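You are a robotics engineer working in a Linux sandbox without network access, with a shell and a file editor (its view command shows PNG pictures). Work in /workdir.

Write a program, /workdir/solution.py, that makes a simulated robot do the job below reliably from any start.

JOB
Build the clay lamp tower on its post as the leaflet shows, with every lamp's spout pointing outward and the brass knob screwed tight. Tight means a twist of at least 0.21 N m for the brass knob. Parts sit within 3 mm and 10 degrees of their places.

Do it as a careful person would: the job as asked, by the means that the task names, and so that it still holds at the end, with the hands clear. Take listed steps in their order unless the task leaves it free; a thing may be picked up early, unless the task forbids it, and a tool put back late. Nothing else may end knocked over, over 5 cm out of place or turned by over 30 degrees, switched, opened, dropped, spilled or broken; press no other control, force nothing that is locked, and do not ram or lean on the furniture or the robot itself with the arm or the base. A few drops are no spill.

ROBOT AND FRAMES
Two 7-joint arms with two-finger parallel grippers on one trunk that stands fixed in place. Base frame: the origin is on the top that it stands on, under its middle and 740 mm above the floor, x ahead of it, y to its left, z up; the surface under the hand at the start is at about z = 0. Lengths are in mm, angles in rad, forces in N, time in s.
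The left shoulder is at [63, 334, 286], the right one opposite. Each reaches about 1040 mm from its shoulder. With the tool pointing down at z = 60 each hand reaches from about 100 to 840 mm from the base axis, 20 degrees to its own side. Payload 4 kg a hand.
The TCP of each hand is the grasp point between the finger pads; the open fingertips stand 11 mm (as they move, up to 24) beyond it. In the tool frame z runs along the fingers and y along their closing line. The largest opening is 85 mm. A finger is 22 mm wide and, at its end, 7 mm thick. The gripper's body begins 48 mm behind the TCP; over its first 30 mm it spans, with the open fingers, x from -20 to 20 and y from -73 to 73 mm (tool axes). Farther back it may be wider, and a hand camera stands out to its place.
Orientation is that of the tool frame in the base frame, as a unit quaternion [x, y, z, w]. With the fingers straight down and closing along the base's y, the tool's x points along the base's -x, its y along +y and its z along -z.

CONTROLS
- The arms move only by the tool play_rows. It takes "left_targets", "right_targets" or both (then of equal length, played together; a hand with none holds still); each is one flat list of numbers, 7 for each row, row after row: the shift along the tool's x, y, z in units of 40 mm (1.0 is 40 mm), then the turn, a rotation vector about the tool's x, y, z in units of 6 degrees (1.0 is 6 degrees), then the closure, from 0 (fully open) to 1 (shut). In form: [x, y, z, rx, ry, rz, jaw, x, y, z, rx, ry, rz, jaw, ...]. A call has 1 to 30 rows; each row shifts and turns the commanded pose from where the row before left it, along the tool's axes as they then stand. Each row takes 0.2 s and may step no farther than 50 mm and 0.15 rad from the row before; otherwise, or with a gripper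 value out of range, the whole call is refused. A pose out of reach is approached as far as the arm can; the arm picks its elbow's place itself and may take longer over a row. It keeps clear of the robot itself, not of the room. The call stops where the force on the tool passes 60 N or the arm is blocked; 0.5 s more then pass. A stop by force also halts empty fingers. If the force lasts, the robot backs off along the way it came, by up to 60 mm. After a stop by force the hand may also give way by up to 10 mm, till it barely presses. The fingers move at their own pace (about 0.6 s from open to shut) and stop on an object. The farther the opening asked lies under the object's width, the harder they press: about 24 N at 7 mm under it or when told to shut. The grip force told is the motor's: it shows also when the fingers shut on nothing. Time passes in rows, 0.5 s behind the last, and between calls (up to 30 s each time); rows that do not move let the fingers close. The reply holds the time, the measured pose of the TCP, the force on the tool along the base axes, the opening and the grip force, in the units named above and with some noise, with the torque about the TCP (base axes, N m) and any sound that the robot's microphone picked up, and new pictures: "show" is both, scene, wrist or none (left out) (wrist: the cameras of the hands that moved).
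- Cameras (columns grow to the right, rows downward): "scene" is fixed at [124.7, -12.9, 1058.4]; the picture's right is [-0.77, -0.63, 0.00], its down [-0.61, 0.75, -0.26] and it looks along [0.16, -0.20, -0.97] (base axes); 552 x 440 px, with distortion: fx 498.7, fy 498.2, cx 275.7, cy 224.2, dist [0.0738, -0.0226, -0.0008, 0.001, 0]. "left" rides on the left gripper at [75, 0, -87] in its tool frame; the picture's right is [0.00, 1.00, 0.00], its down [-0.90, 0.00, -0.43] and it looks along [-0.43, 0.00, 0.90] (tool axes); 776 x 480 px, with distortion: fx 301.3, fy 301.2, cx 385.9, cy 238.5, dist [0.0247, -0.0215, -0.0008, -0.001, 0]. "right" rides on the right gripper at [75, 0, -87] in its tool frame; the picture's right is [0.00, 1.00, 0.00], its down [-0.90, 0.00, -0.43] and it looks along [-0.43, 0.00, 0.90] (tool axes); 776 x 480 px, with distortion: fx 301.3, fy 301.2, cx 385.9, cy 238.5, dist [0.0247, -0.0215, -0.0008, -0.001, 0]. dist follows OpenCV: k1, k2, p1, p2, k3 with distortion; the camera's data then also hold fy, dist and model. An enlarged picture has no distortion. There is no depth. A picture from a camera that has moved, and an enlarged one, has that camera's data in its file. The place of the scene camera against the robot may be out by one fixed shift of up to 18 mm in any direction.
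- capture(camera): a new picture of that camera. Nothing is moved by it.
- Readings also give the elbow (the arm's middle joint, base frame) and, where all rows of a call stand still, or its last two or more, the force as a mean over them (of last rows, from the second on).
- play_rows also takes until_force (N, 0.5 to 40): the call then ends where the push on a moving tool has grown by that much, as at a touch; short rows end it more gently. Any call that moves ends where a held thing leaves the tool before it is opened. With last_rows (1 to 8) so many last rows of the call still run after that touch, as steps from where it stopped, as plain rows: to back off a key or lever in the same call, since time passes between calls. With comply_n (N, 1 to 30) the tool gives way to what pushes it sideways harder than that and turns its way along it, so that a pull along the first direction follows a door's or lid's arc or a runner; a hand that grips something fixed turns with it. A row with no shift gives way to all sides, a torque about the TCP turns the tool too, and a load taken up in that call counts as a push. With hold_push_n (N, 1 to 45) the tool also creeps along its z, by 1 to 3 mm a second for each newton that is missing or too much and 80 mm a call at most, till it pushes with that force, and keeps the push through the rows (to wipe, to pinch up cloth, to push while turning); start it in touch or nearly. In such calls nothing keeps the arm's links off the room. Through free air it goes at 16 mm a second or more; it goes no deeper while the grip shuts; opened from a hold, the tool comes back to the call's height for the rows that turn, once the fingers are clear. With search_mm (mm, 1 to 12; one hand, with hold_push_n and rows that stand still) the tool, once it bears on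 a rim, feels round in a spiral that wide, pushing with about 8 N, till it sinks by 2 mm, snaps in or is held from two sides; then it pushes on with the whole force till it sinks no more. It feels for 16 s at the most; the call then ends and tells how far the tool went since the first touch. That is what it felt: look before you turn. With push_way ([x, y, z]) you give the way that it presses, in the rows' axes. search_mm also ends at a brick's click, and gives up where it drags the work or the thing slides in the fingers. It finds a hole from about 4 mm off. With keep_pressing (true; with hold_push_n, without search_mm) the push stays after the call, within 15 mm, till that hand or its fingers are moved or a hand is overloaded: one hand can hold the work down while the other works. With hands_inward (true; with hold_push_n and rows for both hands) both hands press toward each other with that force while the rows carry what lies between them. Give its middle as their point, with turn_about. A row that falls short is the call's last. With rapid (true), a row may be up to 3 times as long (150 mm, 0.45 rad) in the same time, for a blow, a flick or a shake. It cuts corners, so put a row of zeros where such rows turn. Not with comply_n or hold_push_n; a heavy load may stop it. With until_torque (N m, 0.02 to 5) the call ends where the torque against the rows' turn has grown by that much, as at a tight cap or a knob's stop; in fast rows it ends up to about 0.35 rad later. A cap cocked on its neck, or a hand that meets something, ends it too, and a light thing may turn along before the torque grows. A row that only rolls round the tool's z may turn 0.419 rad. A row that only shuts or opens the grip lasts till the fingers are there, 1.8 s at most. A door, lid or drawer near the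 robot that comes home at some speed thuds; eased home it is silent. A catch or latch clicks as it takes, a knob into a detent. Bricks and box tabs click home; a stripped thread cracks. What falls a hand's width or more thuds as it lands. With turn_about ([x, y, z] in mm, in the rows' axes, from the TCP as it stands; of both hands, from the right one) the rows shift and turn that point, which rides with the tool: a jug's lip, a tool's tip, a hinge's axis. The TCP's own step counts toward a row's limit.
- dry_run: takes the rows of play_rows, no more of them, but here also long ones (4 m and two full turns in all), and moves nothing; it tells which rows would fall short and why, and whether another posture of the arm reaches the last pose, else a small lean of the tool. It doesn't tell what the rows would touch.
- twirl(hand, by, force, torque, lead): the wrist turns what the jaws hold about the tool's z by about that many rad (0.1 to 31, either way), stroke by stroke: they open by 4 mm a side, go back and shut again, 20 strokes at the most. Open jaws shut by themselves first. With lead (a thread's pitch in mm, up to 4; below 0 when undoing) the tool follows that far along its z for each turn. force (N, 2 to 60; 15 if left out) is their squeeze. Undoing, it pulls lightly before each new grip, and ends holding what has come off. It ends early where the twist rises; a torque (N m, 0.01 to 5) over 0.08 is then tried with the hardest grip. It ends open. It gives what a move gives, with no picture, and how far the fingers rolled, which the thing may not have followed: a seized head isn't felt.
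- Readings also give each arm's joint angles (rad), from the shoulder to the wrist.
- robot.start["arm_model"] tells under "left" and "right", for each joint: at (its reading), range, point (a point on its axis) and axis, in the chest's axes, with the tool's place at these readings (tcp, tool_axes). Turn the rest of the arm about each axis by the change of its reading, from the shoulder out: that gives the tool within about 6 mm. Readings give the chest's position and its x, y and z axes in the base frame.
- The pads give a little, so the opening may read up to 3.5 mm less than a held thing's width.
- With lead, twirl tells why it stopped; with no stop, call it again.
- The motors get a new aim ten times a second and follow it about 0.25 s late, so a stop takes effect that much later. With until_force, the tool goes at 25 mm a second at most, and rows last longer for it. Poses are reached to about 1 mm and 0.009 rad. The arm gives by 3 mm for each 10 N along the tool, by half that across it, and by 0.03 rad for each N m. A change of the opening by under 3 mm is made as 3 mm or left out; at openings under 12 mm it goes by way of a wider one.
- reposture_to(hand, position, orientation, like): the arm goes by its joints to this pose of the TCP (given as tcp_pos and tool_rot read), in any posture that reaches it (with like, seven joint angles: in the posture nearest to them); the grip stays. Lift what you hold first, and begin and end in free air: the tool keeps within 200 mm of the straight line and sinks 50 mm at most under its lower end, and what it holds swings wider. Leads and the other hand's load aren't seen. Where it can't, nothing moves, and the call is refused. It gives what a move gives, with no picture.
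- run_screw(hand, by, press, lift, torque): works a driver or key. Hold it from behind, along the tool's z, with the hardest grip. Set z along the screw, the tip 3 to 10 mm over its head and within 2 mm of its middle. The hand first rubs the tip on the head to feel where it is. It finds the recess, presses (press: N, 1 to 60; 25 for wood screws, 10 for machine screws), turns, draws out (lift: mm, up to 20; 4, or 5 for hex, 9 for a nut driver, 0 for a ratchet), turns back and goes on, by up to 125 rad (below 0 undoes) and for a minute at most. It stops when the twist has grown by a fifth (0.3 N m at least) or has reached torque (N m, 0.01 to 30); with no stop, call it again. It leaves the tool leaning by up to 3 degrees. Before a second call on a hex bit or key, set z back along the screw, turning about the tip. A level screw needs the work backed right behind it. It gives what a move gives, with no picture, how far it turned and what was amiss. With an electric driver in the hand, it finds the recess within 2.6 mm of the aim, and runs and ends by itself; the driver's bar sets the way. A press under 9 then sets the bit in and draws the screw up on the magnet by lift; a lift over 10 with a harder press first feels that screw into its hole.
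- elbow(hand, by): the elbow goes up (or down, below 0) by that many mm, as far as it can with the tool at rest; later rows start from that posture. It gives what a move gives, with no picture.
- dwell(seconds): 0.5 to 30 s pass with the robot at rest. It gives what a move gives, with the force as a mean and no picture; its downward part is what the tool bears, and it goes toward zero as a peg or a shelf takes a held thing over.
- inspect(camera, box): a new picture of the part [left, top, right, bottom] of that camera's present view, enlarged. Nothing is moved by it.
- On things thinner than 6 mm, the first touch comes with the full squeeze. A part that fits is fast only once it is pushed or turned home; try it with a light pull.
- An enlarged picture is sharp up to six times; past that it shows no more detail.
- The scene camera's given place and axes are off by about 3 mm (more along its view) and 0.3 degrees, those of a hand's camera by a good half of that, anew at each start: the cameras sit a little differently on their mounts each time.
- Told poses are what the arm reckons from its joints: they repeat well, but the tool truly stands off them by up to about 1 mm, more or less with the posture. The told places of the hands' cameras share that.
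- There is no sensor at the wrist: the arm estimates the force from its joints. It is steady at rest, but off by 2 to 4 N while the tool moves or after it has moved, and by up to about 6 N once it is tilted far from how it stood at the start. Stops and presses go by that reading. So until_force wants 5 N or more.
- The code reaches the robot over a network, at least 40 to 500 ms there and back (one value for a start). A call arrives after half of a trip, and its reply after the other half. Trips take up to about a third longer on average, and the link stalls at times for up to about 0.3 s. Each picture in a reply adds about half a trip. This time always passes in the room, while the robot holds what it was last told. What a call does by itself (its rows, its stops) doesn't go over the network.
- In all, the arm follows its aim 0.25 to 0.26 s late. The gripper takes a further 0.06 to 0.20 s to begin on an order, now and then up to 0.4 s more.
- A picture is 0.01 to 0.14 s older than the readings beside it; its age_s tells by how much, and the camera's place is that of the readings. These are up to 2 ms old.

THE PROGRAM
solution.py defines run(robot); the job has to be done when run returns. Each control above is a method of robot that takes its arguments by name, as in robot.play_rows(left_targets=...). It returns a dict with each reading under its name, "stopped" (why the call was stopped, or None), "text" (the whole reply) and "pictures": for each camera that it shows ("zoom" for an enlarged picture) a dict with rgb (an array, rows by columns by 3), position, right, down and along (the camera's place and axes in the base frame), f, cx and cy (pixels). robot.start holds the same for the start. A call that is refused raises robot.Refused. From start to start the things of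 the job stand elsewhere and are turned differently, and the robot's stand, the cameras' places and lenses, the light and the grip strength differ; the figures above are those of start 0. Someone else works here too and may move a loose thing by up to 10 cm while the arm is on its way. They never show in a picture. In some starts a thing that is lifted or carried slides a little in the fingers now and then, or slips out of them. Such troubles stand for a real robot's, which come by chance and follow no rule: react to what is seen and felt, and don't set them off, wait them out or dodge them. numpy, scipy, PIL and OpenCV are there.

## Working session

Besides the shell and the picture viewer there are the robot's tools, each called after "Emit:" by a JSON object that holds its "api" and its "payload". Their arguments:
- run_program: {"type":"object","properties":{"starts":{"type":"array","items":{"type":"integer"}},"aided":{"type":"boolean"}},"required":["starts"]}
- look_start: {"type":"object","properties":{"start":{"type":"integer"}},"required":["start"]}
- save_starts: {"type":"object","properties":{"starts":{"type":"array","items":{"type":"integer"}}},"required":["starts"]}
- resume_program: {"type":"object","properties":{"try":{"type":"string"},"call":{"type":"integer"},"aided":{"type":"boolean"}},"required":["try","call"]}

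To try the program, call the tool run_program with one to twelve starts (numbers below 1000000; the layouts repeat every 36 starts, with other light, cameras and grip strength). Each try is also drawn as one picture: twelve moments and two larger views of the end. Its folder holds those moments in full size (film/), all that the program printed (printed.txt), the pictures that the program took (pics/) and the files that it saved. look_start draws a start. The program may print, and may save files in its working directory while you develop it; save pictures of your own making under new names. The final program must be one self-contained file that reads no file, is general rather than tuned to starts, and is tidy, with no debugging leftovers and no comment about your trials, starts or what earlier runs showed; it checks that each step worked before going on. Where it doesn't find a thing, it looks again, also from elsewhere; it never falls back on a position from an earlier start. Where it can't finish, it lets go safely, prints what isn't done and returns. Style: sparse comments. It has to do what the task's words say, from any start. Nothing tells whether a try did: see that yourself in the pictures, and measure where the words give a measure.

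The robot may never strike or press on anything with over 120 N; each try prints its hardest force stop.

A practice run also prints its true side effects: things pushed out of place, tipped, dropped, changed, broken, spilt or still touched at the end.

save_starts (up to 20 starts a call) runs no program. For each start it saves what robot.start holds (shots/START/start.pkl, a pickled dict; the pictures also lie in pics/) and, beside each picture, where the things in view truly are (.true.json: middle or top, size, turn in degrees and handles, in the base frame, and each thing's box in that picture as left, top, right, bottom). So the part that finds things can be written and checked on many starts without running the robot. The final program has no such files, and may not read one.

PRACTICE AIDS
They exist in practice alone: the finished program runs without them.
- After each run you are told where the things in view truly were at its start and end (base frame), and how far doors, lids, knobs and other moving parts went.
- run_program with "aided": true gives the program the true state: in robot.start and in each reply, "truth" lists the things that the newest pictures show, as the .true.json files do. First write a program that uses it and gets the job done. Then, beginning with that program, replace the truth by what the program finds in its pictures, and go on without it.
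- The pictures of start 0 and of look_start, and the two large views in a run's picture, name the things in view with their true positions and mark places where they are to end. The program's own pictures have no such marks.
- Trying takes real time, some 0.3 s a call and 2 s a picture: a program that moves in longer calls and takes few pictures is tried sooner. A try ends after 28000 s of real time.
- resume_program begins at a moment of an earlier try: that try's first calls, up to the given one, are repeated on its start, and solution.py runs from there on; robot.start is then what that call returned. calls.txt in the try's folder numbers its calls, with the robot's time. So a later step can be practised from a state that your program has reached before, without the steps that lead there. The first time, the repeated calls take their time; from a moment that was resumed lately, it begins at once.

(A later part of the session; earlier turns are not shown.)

```bash
cd /workdir && ls && cat build.sh && wc -l src/* && cat /tmp/mc1.txt | tail -60; ps aux | grep python | head
```

```text
__pycache__
build.sh
dev
mont.py
my
pics
rect.py
runs
shots
solution.py
src
start0
tab.py
#!/bin/sh
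cd /workdir
parts="src/15_parts.py src/30_vision.py src/20_arm.py src/35_table.py src/40_plan.py src/50_job.py"
if [ "$1" = final ]; then cat src/10_geom.py $parts | grep -v '# dev$' > solution.py
else cat src/10_geom.py src/05_dev.py $parts $1 > solution.py; fi
python3 -m py_compile solution.py && wc -l solution.py
   94 src/05_dev.py
   80 src/10_geom.py
   87 src/15_parts.py
  193 src/20_arm.py
  282 src/30_vision.py
  178 src/35_table.py
  225 src/40_plan.py
  515 src/50_job.py
 1654 total
ok 30 12 moved brass knob [ 301.4 -618.3   21. ] tilt 0 tower 488 shifts 0 
ok 10 12 drop brass knob [ 449.3 -626.7   14.9] tilt 90 tower 458 shifts 1 
ok 28 8 drop yellow lamp [321.9  67.7  28.6] tilt 50 tower 164 shifts 0 
ok 24 1 tower wide tier [ 86.9 234.7  16. ] tilt 0 tower 147 shifts 0 
ok 2 2 drop red lamp [350.9 -64.2  24.5] tilt 180 tower 189 shifts 1 
ok 12 7 drop narrow tier [ 359.9 -411.    28. ] tilt 0 tower 224 shifts 0 
ok 12 8 tower yellow lamp [ 245.2 -189.1   16.4] tilt 50 tower 143 shifts 0 
ok 28 4 drop red lamp [245.1 363.1  24.5] tilt 180 tower 153 shifts 1 
ok 22 1 drop wide tier [396.9 382.6  28. ] tilt 0 tower 274 shifts 0 
ok 30 2 tower red lamp [447.2 -67.   12.5] tilt 0 tower 105 shifts 0 
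ok 25 10 drop yellow lamp [ 413.7 -392.4   28.5] tilt 50 tower 139 shifts 0 
ok 22 8 drop yellow lamp [376.5 -70.4  24.5] tilt 0 tower 180 shifts 0 
ok 35 4 moved red lamp [356.3 201.6  24.5] tilt 0 tower 196 shifts 0 
ok 13 9 moved yellow lamp [ 265.9 -331.7   17.5] tilt 0 tower 219 shifts 0 
ok 22 6 tower tall bead [289.8 171.5  23. ] tilt 0 tower 126 shifts 0 
ok 2 8 moved yellow lamp [ 453.3 -375.8   24.5] tilt 0 tower 142 shifts 0 
ok 30 12 tower brass knob [ 391.1 -273.5   27. ] tilt 90 tower 123 shifts 1 
ok 12 0 drop short bead [445.5 -62.2  26. ] tilt 0 tower 137 shifts 0 
ok 24 5 tower red lamp [303.8 123.1  16.6] tilt 50 tower 105 shifts 1 
ok 4 5 tower red lamp [ 539.9 -127.6   12.5] tilt 0 tower 136 shifts 0 
ok 4 10 tower yellow lamp [ 328.5 -274.2   12.5] tilt 0 tower 122 shifts 0 
ok 30 8 tower yellow lamp [ 510.3 -134.6   12.5] tilt 0 tower 144 shifts 0 
FAIL 28 12 tower brass knob [185.2 278.9  15. ] tilt 90 tower 117 shifts 0 {'TROUBLE there is no way to take the brass knob'}
ok 35 5 tower red lamp [256.5  11.9  12.5] tilt 180 tower 148 shifts 1 
ok 31 1 drop wide tier [367.2 394.9  28. ] tilt 0 tower 281 shifts 0 
ok 33 1 tower wide tier [ 249.1 -202.2   16. ] tilt 0 tower 147 shifts 0 
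ok 9 12 moved brass knob [ 341.5 -619.9   21. ] tilt 0 tower 436 shifts 0 
ok 28 3 tower red lamp [404.9 160.7  12.5] tilt 0 tower 148 shifts 0 
ok 31 7 drop narrow tier [ 448.2 -169.8   28. ] tilt 0 tower 297 shifts 0 
ok 25 9 drop yellow lamp [ 448.7 -383.    24.5] tilt 0 tower 148 shifts 0 
ok 10 0 drop short bead [537.4 -68.7  25.7] tilt 90 tower 185 shifts 1 
ok 10 3 drop red lamp [345.8  29.8  24.5] tilt 180 tower 208 shifts 1 
FAIL 25 4 tower red lamp [ 484.7 -214.3   16.6] tilt 50 tower 118 shifts 0 {'TROUBLE there is no way to take the red lamp'}
ok 22 0 tower short bead [472.3 196.   19.7] tilt 90 tower 122 shifts 6 {'TROUBLE the short bead would not go into its place'}
ok 22 4 drop red lamp [386.5 352.5  24.5] tilt 180 tower 244 shifts 2 
ok 10 2 tower red lamp [519.8 -97.7  12.5] tilt 180 tower 153 shifts 1 
ok 9 10 moved yellow lamp [ 443.8 -423.5   24.5] tilt 0 tower 227 shifts 0 
ok 24 9 drop yellow lamp [285.   27.   28.7] tilt 50 tower 198 shifts 0 
ok 12 6 moved tall bead [ 446.5 -352.9   35. ] tilt 0 tower 172 shifts 0 
ok 24 4 tower red lamp [124.1 147.2  12.5] tilt 0 tower 124 shifts 0 
ok 25 10 moved yellow lamp [ 329.8 -400.4   24.5] tilt 0 tower 156 shifts 0 
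ok 35 8 moved yellow lamp [ 350.7 -286.6   24.5] tilt 0 tower 303 shifts 0 
ok 11 1 moved wide tier [374.7 117.2  28. ] tilt 0 tower 309 shifts 0 
ok 31 12 drop brass knob [ 415.5 -296.4   21. ] tilt 0 tower 414 shifts 0 
ok 15 11 drop yellow lamp [ 200.1 -191.4   24.5] tilt 0 tower 305 shifts 0 
ok 5 0 drop short bead [344.8 370.5  31.9] tilt 90 tower 175 shifts 3 
ok 22 12 drop brass knob [ 353.2 -265.3   33. ] tilt 0 tower 377 shifts 0 
ok 8 10 moved yellow lamp [ 169.  -297.3   24.5] tilt 0 tower 317 shifts 0 
ok 22 11 drop yellow lamp [184.7 -36.8  12.5] tilt 180 tower 259 shifts 1 
ok 11 7 drop narrow tier [ 374.8 -414.6   28. ] tilt 0 tower 225 shifts 0 
ok 28 3 drop red lamp [319.  376.7  24.5] tilt 180 tower 174 shifts 1 
ok 33 9 drop yellow lamp [ 431.2 -448.9   24.5] tilt 0 tower 249 shifts 0 
ok 25 4 tower red lamp [ 231.7 -252.8   12.5] tilt 0 tower 147 shifts 1 
ok 6 7 moved narrow tier [ 407.9 -418.1   28. ] tilt 0 tower 282 shifts 0 
ok 9 4 drop red lamp [ 354.4 -129.4   12.5] tilt 180 tower 112 shifts 1 
ok 2 10 drop yellow lamp [ 373.7 -466.4   24.5] tilt 0 tower 238 shifts 0 
ok 5 9 moved yellow lamp [404.  -40.4  24.5] tilt 0 tower 251 shifts 0 
ok 13 9 drop yellow lamp [ 429.7 -406.4   24.5] tilt 180 tower 171 shifts 1 
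FAIL 15 10 tower yellow lamp [180.1 224.2  24.5] tilt 0 tower 131 shifts 0 {'TROUBLE there is no way to take the yellow lamp'}
ok 10 7 tower narrow tier [ 236.3 -174.1   16. ] tilt 0 tower 151 shifts 0 
agent     6976  0.0  0.0   4320  2604 ?        S    00:21   0:00 grep python
```

```bash
cd /workdir && cat src/10_geom.py src/05_dev.py src/15_parts.py
```

```text
"""Builds the clay lamp tower: beads, tiers and lamps in the leaflet's order, then the brass knob."""
from collections import namedtuple

import cv2
import numpy as np
from scipy.spatial import ConvexHull
from scipy.spatial.transform import Rotation

rad = np.radians
UP = np.array([0.0, 0.0, 1.0])


class Trouble(Exception):
    """A step did not work."""


# ---------------------------------------------------------------- poses

def unit(v):
    return v / np.maximum(np.linalg.norm(v, axis=-1, keepdims=True), 1e-9)


def turn(vector):
    vector = np.asarray(vector, float)
    return Rotation.from_rotvec(vector.reshape(-1, 3)).as_matrix().reshape(vector.shape + (3,))


def turn_of(matrix):
    return Rotation.from_matrix(matrix.reshape(-1, 3, 3)).as_rotvec().reshape(matrix.shape[:-1])


def spin(angle):
    return turn(np.multiply.outer(angle, UP))


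def pose(position=(0, 0, 0), axes=np.eye(3)):
    position = np.asarray(position, float)
    out = np.zeros(np.broadcast_shapes(position.shape[:-1], axes.shape[:-2]) + (4, 4))
    out[..., :3, :3], out[..., :3, 3], out[..., 3, 3] = axes, position, 1
    return out


def apply(frame, points):
    return points @ np.swapaxes(frame[..., :3, :3], -1, -2) + frame[..., None, :3, 3]


def shifted(frame, by):
    out = np.array(frame)
    out[..., :3, 3] += by
    return out


def heading(frame):
    return np.arctan2(frame[..., 1, 0] - frame[..., 0, 1], frame[..., 0, 0] + frame[..., 1, 1])


def tilt(frame):
    return np.arccos(np.clip(frame[..., 2, 2], -1, 1))


def wrap(angle, period=2 * np.pi):
    return (angle + period / 2) % period - period / 2


def apart(a, b):
    return np.linalg.norm(a[..., :3, 3] - b[..., :3, 3], axis=-1)


def tool_axes(toward, lean=0.0):
    """Fingers down with the camera on the side `toward`; a positive lean points them that way."""
    return spin(toward) @ turn(np.multiply.outer(lean, [0, -1, 0])) @ np.diag([1.0, -1.0, -1.0])


def between(a, b, count):
    """`count` poses on the straight way from a (left out) to b."""
    share = np.linspace(0, 1, count + 1)[1:, None]
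    a, b = a[..., None, :, :], b[..., None, :, :]
    vector = turn_of(np.swapaxes(a[..., :3, :3], -1, -2) @ b[..., :3, :3])
    return pose(a[..., :3, 3] + share * (b[..., :3, 3] - a[..., :3, 3]), a[..., :3, :3] @ turn(share * vector))

import time, pickle, sys, os
_log = open("log.txt", "w", buffering=1)
_state = {"time": 0.0, "truth": {}, "n": 0, "t0": time.time()}
np.set_printoptions(precision=1, suppress=True, linewidth=200)
_names = {'foot': 'lamp tower foot', 'red lamp': 'red oil lamp', 'yellow lamp': 'yellow oil lamp'}
def note(*a):
    print("%5.0f" % _state["time"], *a, file=_log)
class _Watch:
    def __init__(s, robot): s._r, s.start, s.Refused = robot, robot.start, robot.Refused; s._see(robot.start)
    def _see(s, r):
        _state["time"] = r.get("time", _state["time"])
        if r.get("truth") and r.get("pictures"): _state["truth"] = r["truth"]; _state.setdefault("all", []).extend(r["truth"])
    def __getattr__(s, name):
        def call(**kw):
            r = getattr(s._r, name)(**kw); _state["n"] += 1; s._see(r); return r
        return call
def watch(robot): return _Watch(robot)
def _mid(kind, P):
    c = kind.middle[0] + ([4, 0, 0] if 'lamp' in kind.name else 0)
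    if 'tier' in kind.name: c = np.array([0, 0, 16.0])
    if kind.name == 'foot': c = np.array([0, 0, 96.5])
    return P[:3, :3] @ c + P[:3, 3]
def _err(thing, truth):
    k, P = thing.kind, thing.pose
    c = [t for t in truth if t["name"] == _names.get(k.name, k.name)]
    if not c: return "at %s tilt %.0f" % (thing.middle, np.degrees(tilt(P))), 0
    t = min(c[::-1], key=lambda t: np.linalg.norm(_mid(k, P) - t["centre"])); e = _mid(k, P) - t["centre"]
    yaw = np.degrees(np.arctan2(P[1, 0], P[0, 0])) + (90 if 'lamp' in k.name else 0)
    dy = wrap(yaw - t['yaw'], np.degrees(k.period)) if k.period and t['tilt'] < 10 else 0
    tt = min(t['tilt'], 180 - t['tilt']) if 'bead' in k.name else t['tilt']; mt = np.degrees(tilt(P))
    if 'bead' in k.name: mt = min(mt, 180 - mt)
    return "err %s tilt %.0f/%d dyaw %.1f" % (e, mt, tt, dy), np.linalg.norm(e) > 4.5 or abs(mt - tt) > 8 or abs(dy) > 6
def _overlay(v, thing, shown, size=300):
    gap, valid, rim, normal, scale = [a[0] for a in v.gaps(thing.kind, thing.pose[None], shown, 3)]
    px, _ = v.project(rim); c = (px.min(0) + px.max(0)) / 2; k = size / 2 / (np.ptp(px, axis=0).max() * 0.62)
    im = cv2.warpAffine(np.clip(v.rgb[:, :, ::-1], 0, 255).astype('u1'), np.array([[k, 0, size / 2 - k * c[0]], [0, k, size / 2 - k * c[1]]]), (size, size))
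    e, _ = v.project(rim + normal * gap[:, None])
    for a, b, ok in zip((px - c) * k + size / 2, (e - c) * k + size / 2, valid):
        a, b = tuple(np.round(a).astype(int).tolist()), tuple(np.round(b).astype(int).tolist())
        if ok: cv2.line(im, a, b, (255, 0, 0), 1)
        cv2.circle(im, a, 1, (0, 255, 0) if ok else (255, 0, 255), -1)
    return im
def check(job, what, thing, misfit, seen, views):
    tag = "%04d_%s_%s" % (_state["n"], what.split()[0], thing.kind.name.replace(" ", ""))
    note("  ", what, thing.kind.name, "m%.2f n%d" % (misfit, seen), _err(thing, _state["truth"])[0], "#%d" % _state["n"])
    cv2.imwrite("o_" + tag + ".jpg", np.hstack([_overlay(v, thing, s) for v, s in job.table.sights(thing, views)]))
def report(job, views):
    note("survey:", len(job.table.things), "things; offsets", *[a.camera.offset for a in job.arms], "real %.0f" % (time.time() - _state["t0"]))
    for th in job.table.things:
        s, bad = _err(th, _state.get("all", [])[-200:])
        if bad and th.kind is not POST: note("   off:", th.kind.name, th.middle, s)
    H = stamp(job.table.ground, job.table.pieces())
    cv2.imwrite("o_%04d_map.jpg" % _state["n"], cv2.applyColorMap((np.sqrt(np.minimum(H, 300) / 300) * 255).astype('u1'), cv2.COLORMAP_TURBO)[::-1, ::-1])
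def change(a, b, axes):
    return (b[:3, 3] - a[:3, 3]) @ axes, np.degrees(turn_of(b[:3, :3] @ a[:3, :3].T)) @ axes
def describe(thing, grip):
    T = thing.pose @ grip
    return "tilt %.0f lean %.0f az %.0f z %.0f | world slant %.0f toward %.0f" % (np.degrees(tilt(thing.pose)), np.degrees(np.arctan2(grip[2, 0], -grip[2, 2])), np.degrees(np.arctan2(grip[0, 1], -grip[1, 1])), grip[2, 3], np.degrees(np.arccos(min(1, -T[2, 2]))), np.degrees(np.arctan2(T[0, 1], -T[1, 1])))
def post_truth(job, view, square, clearness):
    t = [t for t in _state.get("all", []) if "foot" in t["name"]][-1:]
    note("   post", np.degrees(heading(square)), "clear %.2f" % clearness, (square - job.post.pose)[:2, 3], *[("err", square[:2, 3] - a["centre"][:2], wrap(np.degrees(heading(square)) - a["yaw"], 90)) for a in t])
    px = view.project(apply(square, np.array([[4.5, 4.5, 0], [4.5, -4.5, 0], [-4.5, -4.5, 0], [-4.5, 4.5, 0]])))[0]; c = px.mean(0); k = 150 / np.ptp(px, axis=0).max()
    im = cv2.warpAffine(np.clip(view.rgb[:, :, ::-1], 0, 255).astype('u1'), np.array([[k, 0, 150 - k * c[0]], [0, k, 150 - k * c[1]]]), (300, 300))
    for p in (px - c) * k + 150: cv2.circle(im, tuple(np.round(p).astype(int).tolist()), 2, (0, 255, 0), -1)
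    cv2.imwrite("o_%04d_post.jpg" % _state["n"], im)
def _dump(**kw):
    with open("track.pkl", "ab") as f: pickle.dump(kw, f)
def imprinted(arm, view, thing):
    _dump(n=_state["n"], what="imprint", kind=thing.kind.name, hand=arm.hand, pose=thing.pose, at=arm.at, white=arm.camera.white, offset=arm.camera.offset)
def followed(job, arm, view, frame, match):
    thing = arm.held; kind = thing.kind
    _dump(n=_state["n"], what="follow", pose=thing.pose, found=frame, at=arm.at, truth=[t for t in _state["truth"] if t["name"] == _names.get(kind.name, kind.name)])
    a, b = thing.pose @ arm.imprint.pivot, frame @ arm.imprint.pivot
    note("   follow %.2f n%d d%s r%s" % (match, len(arm.imprint.points), *change(a, b, a[:3, :3])), _err(Thing(kind, frame), _state["truth"])[0], "#%d" % _state["n"])
    px = view.project(apply(frame, arm.imprint.points))[0]; c = (px.min(0) + px.max(0)) / 2; k = 150 / (np.ptp(px, axis=0).max() * 0.62)
    im = cv2.warpAffine(np.clip(view.rgb[:, :, ::-1] * 1.3, 0, 255).astype('u1'), np.array([[k, 0, 150 - k * c[0]], [0, k, 150 - k * c[1]]]), (300, 300))
    for p in np.round((px - c) * k + 150).astype(int): im[p[1], p[0]] = (0, 255, 0)
    cv2.imwrite("o_%04d_follow_%s.jpg" % (_state["n"], kind.name.replace(" ", "")), im)
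ONLY_LOOK = False
def peak():
    import resource; return resource.getrusage(resource.RUSAGE_SELF).ru_maxrss // 1024
def dump_state(job, thing=None, name=None):
    t = job.table
    with open(name or "state_%04d.pkl" % _state["n"], "wb") as f:
        pickle.dump(dict(things=[(x.kind.name, x.pose, x.placed) for x in t.things], ground=cv2.imencode(".png", (t.ground * 10).astype("u2"))[1], level=cv2.imencode(".png", (t.level * 10).astype("u2"))[1],
                         wall=t.wall, centre=job.centre, joints=[a.joints for a in job.arms], at=[a.at for a in job.arms], thing=t.things.index(thing) if thing else None,
                         done=[t.things.index(x) for x in job.done], stack=job.stack, post_heading=job.post_heading), f)
def look_only(job):
    for th in sorted((x for x in job.table.things if not x.placed), key=lambda x: x.middle[1]):
        try: job.examine(th)
        except (Trouble, job.robot.Refused) as e: note("TROUBLE", e, th.middle); job.recover()
    try: job.measure_post()
    except (Trouble, job.robot.Refused) as e: note("TROUBLE", e)
    job.take_over(None); dump_state(job, name="state.pkl"); note("rss", peak())


# ---------------------------------------------------------------- parts

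def ring_of(count):
    angle = np.arange(count) * 2 * np.pi / count
    return np.column_stack([np.cos(angle), np.sin(angle)])


def solid(*circles):
    """A convex piece: the hull of up to four level circles (z, radius[, x, y])."""
    circles = [(tuple(circle) + (0, 0))[:4] for circle in (circles * 4)[:4]]
    return np.concatenate([np.column_stack([np.reshape(r, (-1, 1)) * ring_of(36) + [x, y], np.full(36, z)]) for z, r, x, y in circles])


class Kind:
    """A kind of part. Its frame stands under its middle; a lamp's spout points along x."""

    def __init__(self, name, colour, pieces, width=0.0, band=(0, 0), period=0.0, rests=(0,)):
        self.name, self.colours, self.pieces = name, set(colour.split()), np.array(pieces)
        self.width, self.band, self.period, self.rests = width, band, period, rad(rests)
        self.points, self.height = self.pieces[:, ::2].reshape(-1, 3), self.pieces[..., 2].max()
        self.middle = np.array([[0, 0, self.height / 2]])
        self.flip = pose([0, 0, self.height], turn([np.pi, 0, 0])) if "bead" in name else None

    def plain(self, frame):
        """Of the poses that look alike, the one with the top up and, for a round part, y level."""
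        if self.flip is not None and frame[2, 2] < 0:
            frame = frame @ self.flip
        if not self.period and tilt(frame) > 0.02:
            frame = frame @ pose(axes=spin(np.arctan2(-frame[2, 1], -frame[2, 0])))
        return frame


class Thing:
    """A part on the table, in a hand or on the tower."""

    def __init__(self, kind, frame, parts=()):
        self.kind, self.pose, self.parts = kind, frame, [self, *parts]
        self.placed = False

    @property
    def pieces(self):
        return apply(self.pose, self.kind.pieces)

    @property
    def middle(self):
        return apply(self.pose, self.kind.middle)[0]


def joined(parts):
    """Parts that move together, as one thing in the frame of the first."""
    first, colours = parts[0], " ".join(colour for part in parts for colour in part.kind.colours)
    pieces = apply(np.linalg.inv(first.pose), np.concatenate([part.pieces for part in parts]))
    return Thing(Kind(first.kind.name, colours, pieces, period=first.kind.period), first.pose, parts)


def bead(name, height):
    piece = solid((0, 13.7), (8, 20), (height - 8, 20), (height, 13.7))
    return Kind(name, "clay", [piece], 40, (8, height - 8), rests=(0, 45, 90))


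def tier(name, seats):
    hub = solid((0, 18), (29, 18), (32, 15))
    rings = [solid((0, 20, *seat), (RING_TOP, 20, *seat)) for seat in seats]
    arms = [solid(*[(z, 8, *end) for z in (0, RING_TOP) for end in (seat, -seat)]) for seat in seats[:2]]
    kind = Kind(name, "clay", [hub] + rings + arms, 36, (11, 29), np.pi / 2)
    kind.seats = seats
    return kind


def lamp(name, colour):
    rim = np.interp(np.abs(wrap(np.arange(36), 36)), range(7), [31.8, 29.5, 26.5, 25.3, 24.6, 24.2, 24])
    pieces = [solid((7, 17), (14, 23), (25, rim)), solid((0, 9), (2.5, 11), (7, 11))]
    return Kind(name, colour, pieces, 48, (14, 25), 2 * np.pi, rests=(0, 50, 180))


RING_TOP, PEG, STUD_TIP, POST_TOP, BOARD, BORE = 9.0, 7.0, 193.0, 170.0, 12.0, 7.0
POST = Kind("post", "clay", [solid((40, 6.4), (POST_TOP, 6.4), (STUD_TIP, 3))])
FOOT = Kind("foot", "clay", [solid((0, 72), (3, 75), (14, 75), (24, 57)), solid((24, 57), (40, 20))])
SHORT_BEAD, TALL_BEAD = bead("short bead", 28), bead("tall bead", 46)
WIDE_TIER, NARROW_TIER = tier("wide tier", 76 * ring_of(4)), tier("narrow tier", 57 * ring_of(8)[1::2])
RED_LAMP, YELLOW_LAMP = lamp("red lamp", "red"), lamp("yellow lamp", "gold")
KNOB = Kind("brass knob", "gold", [solid((0, 13), (2, 15), (15, 15), (21, 8)), solid((21, 8), (28, 9), (42, 0.8))],
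            30, (2, 15), rests=(0, 90, 115))
TIERS, LAMPS = (WIDE_TIER, NARROW_TIER), (RED_LAMP, YELLOW_LAMP)
STEPS = [SHORT_BEAD, WIDE_TIER] + [RED_LAMP] * 4 + [TALL_BEAD, NARROW_TIER] + [YELLOW_LAMP] * 4 + [KNOB]
```

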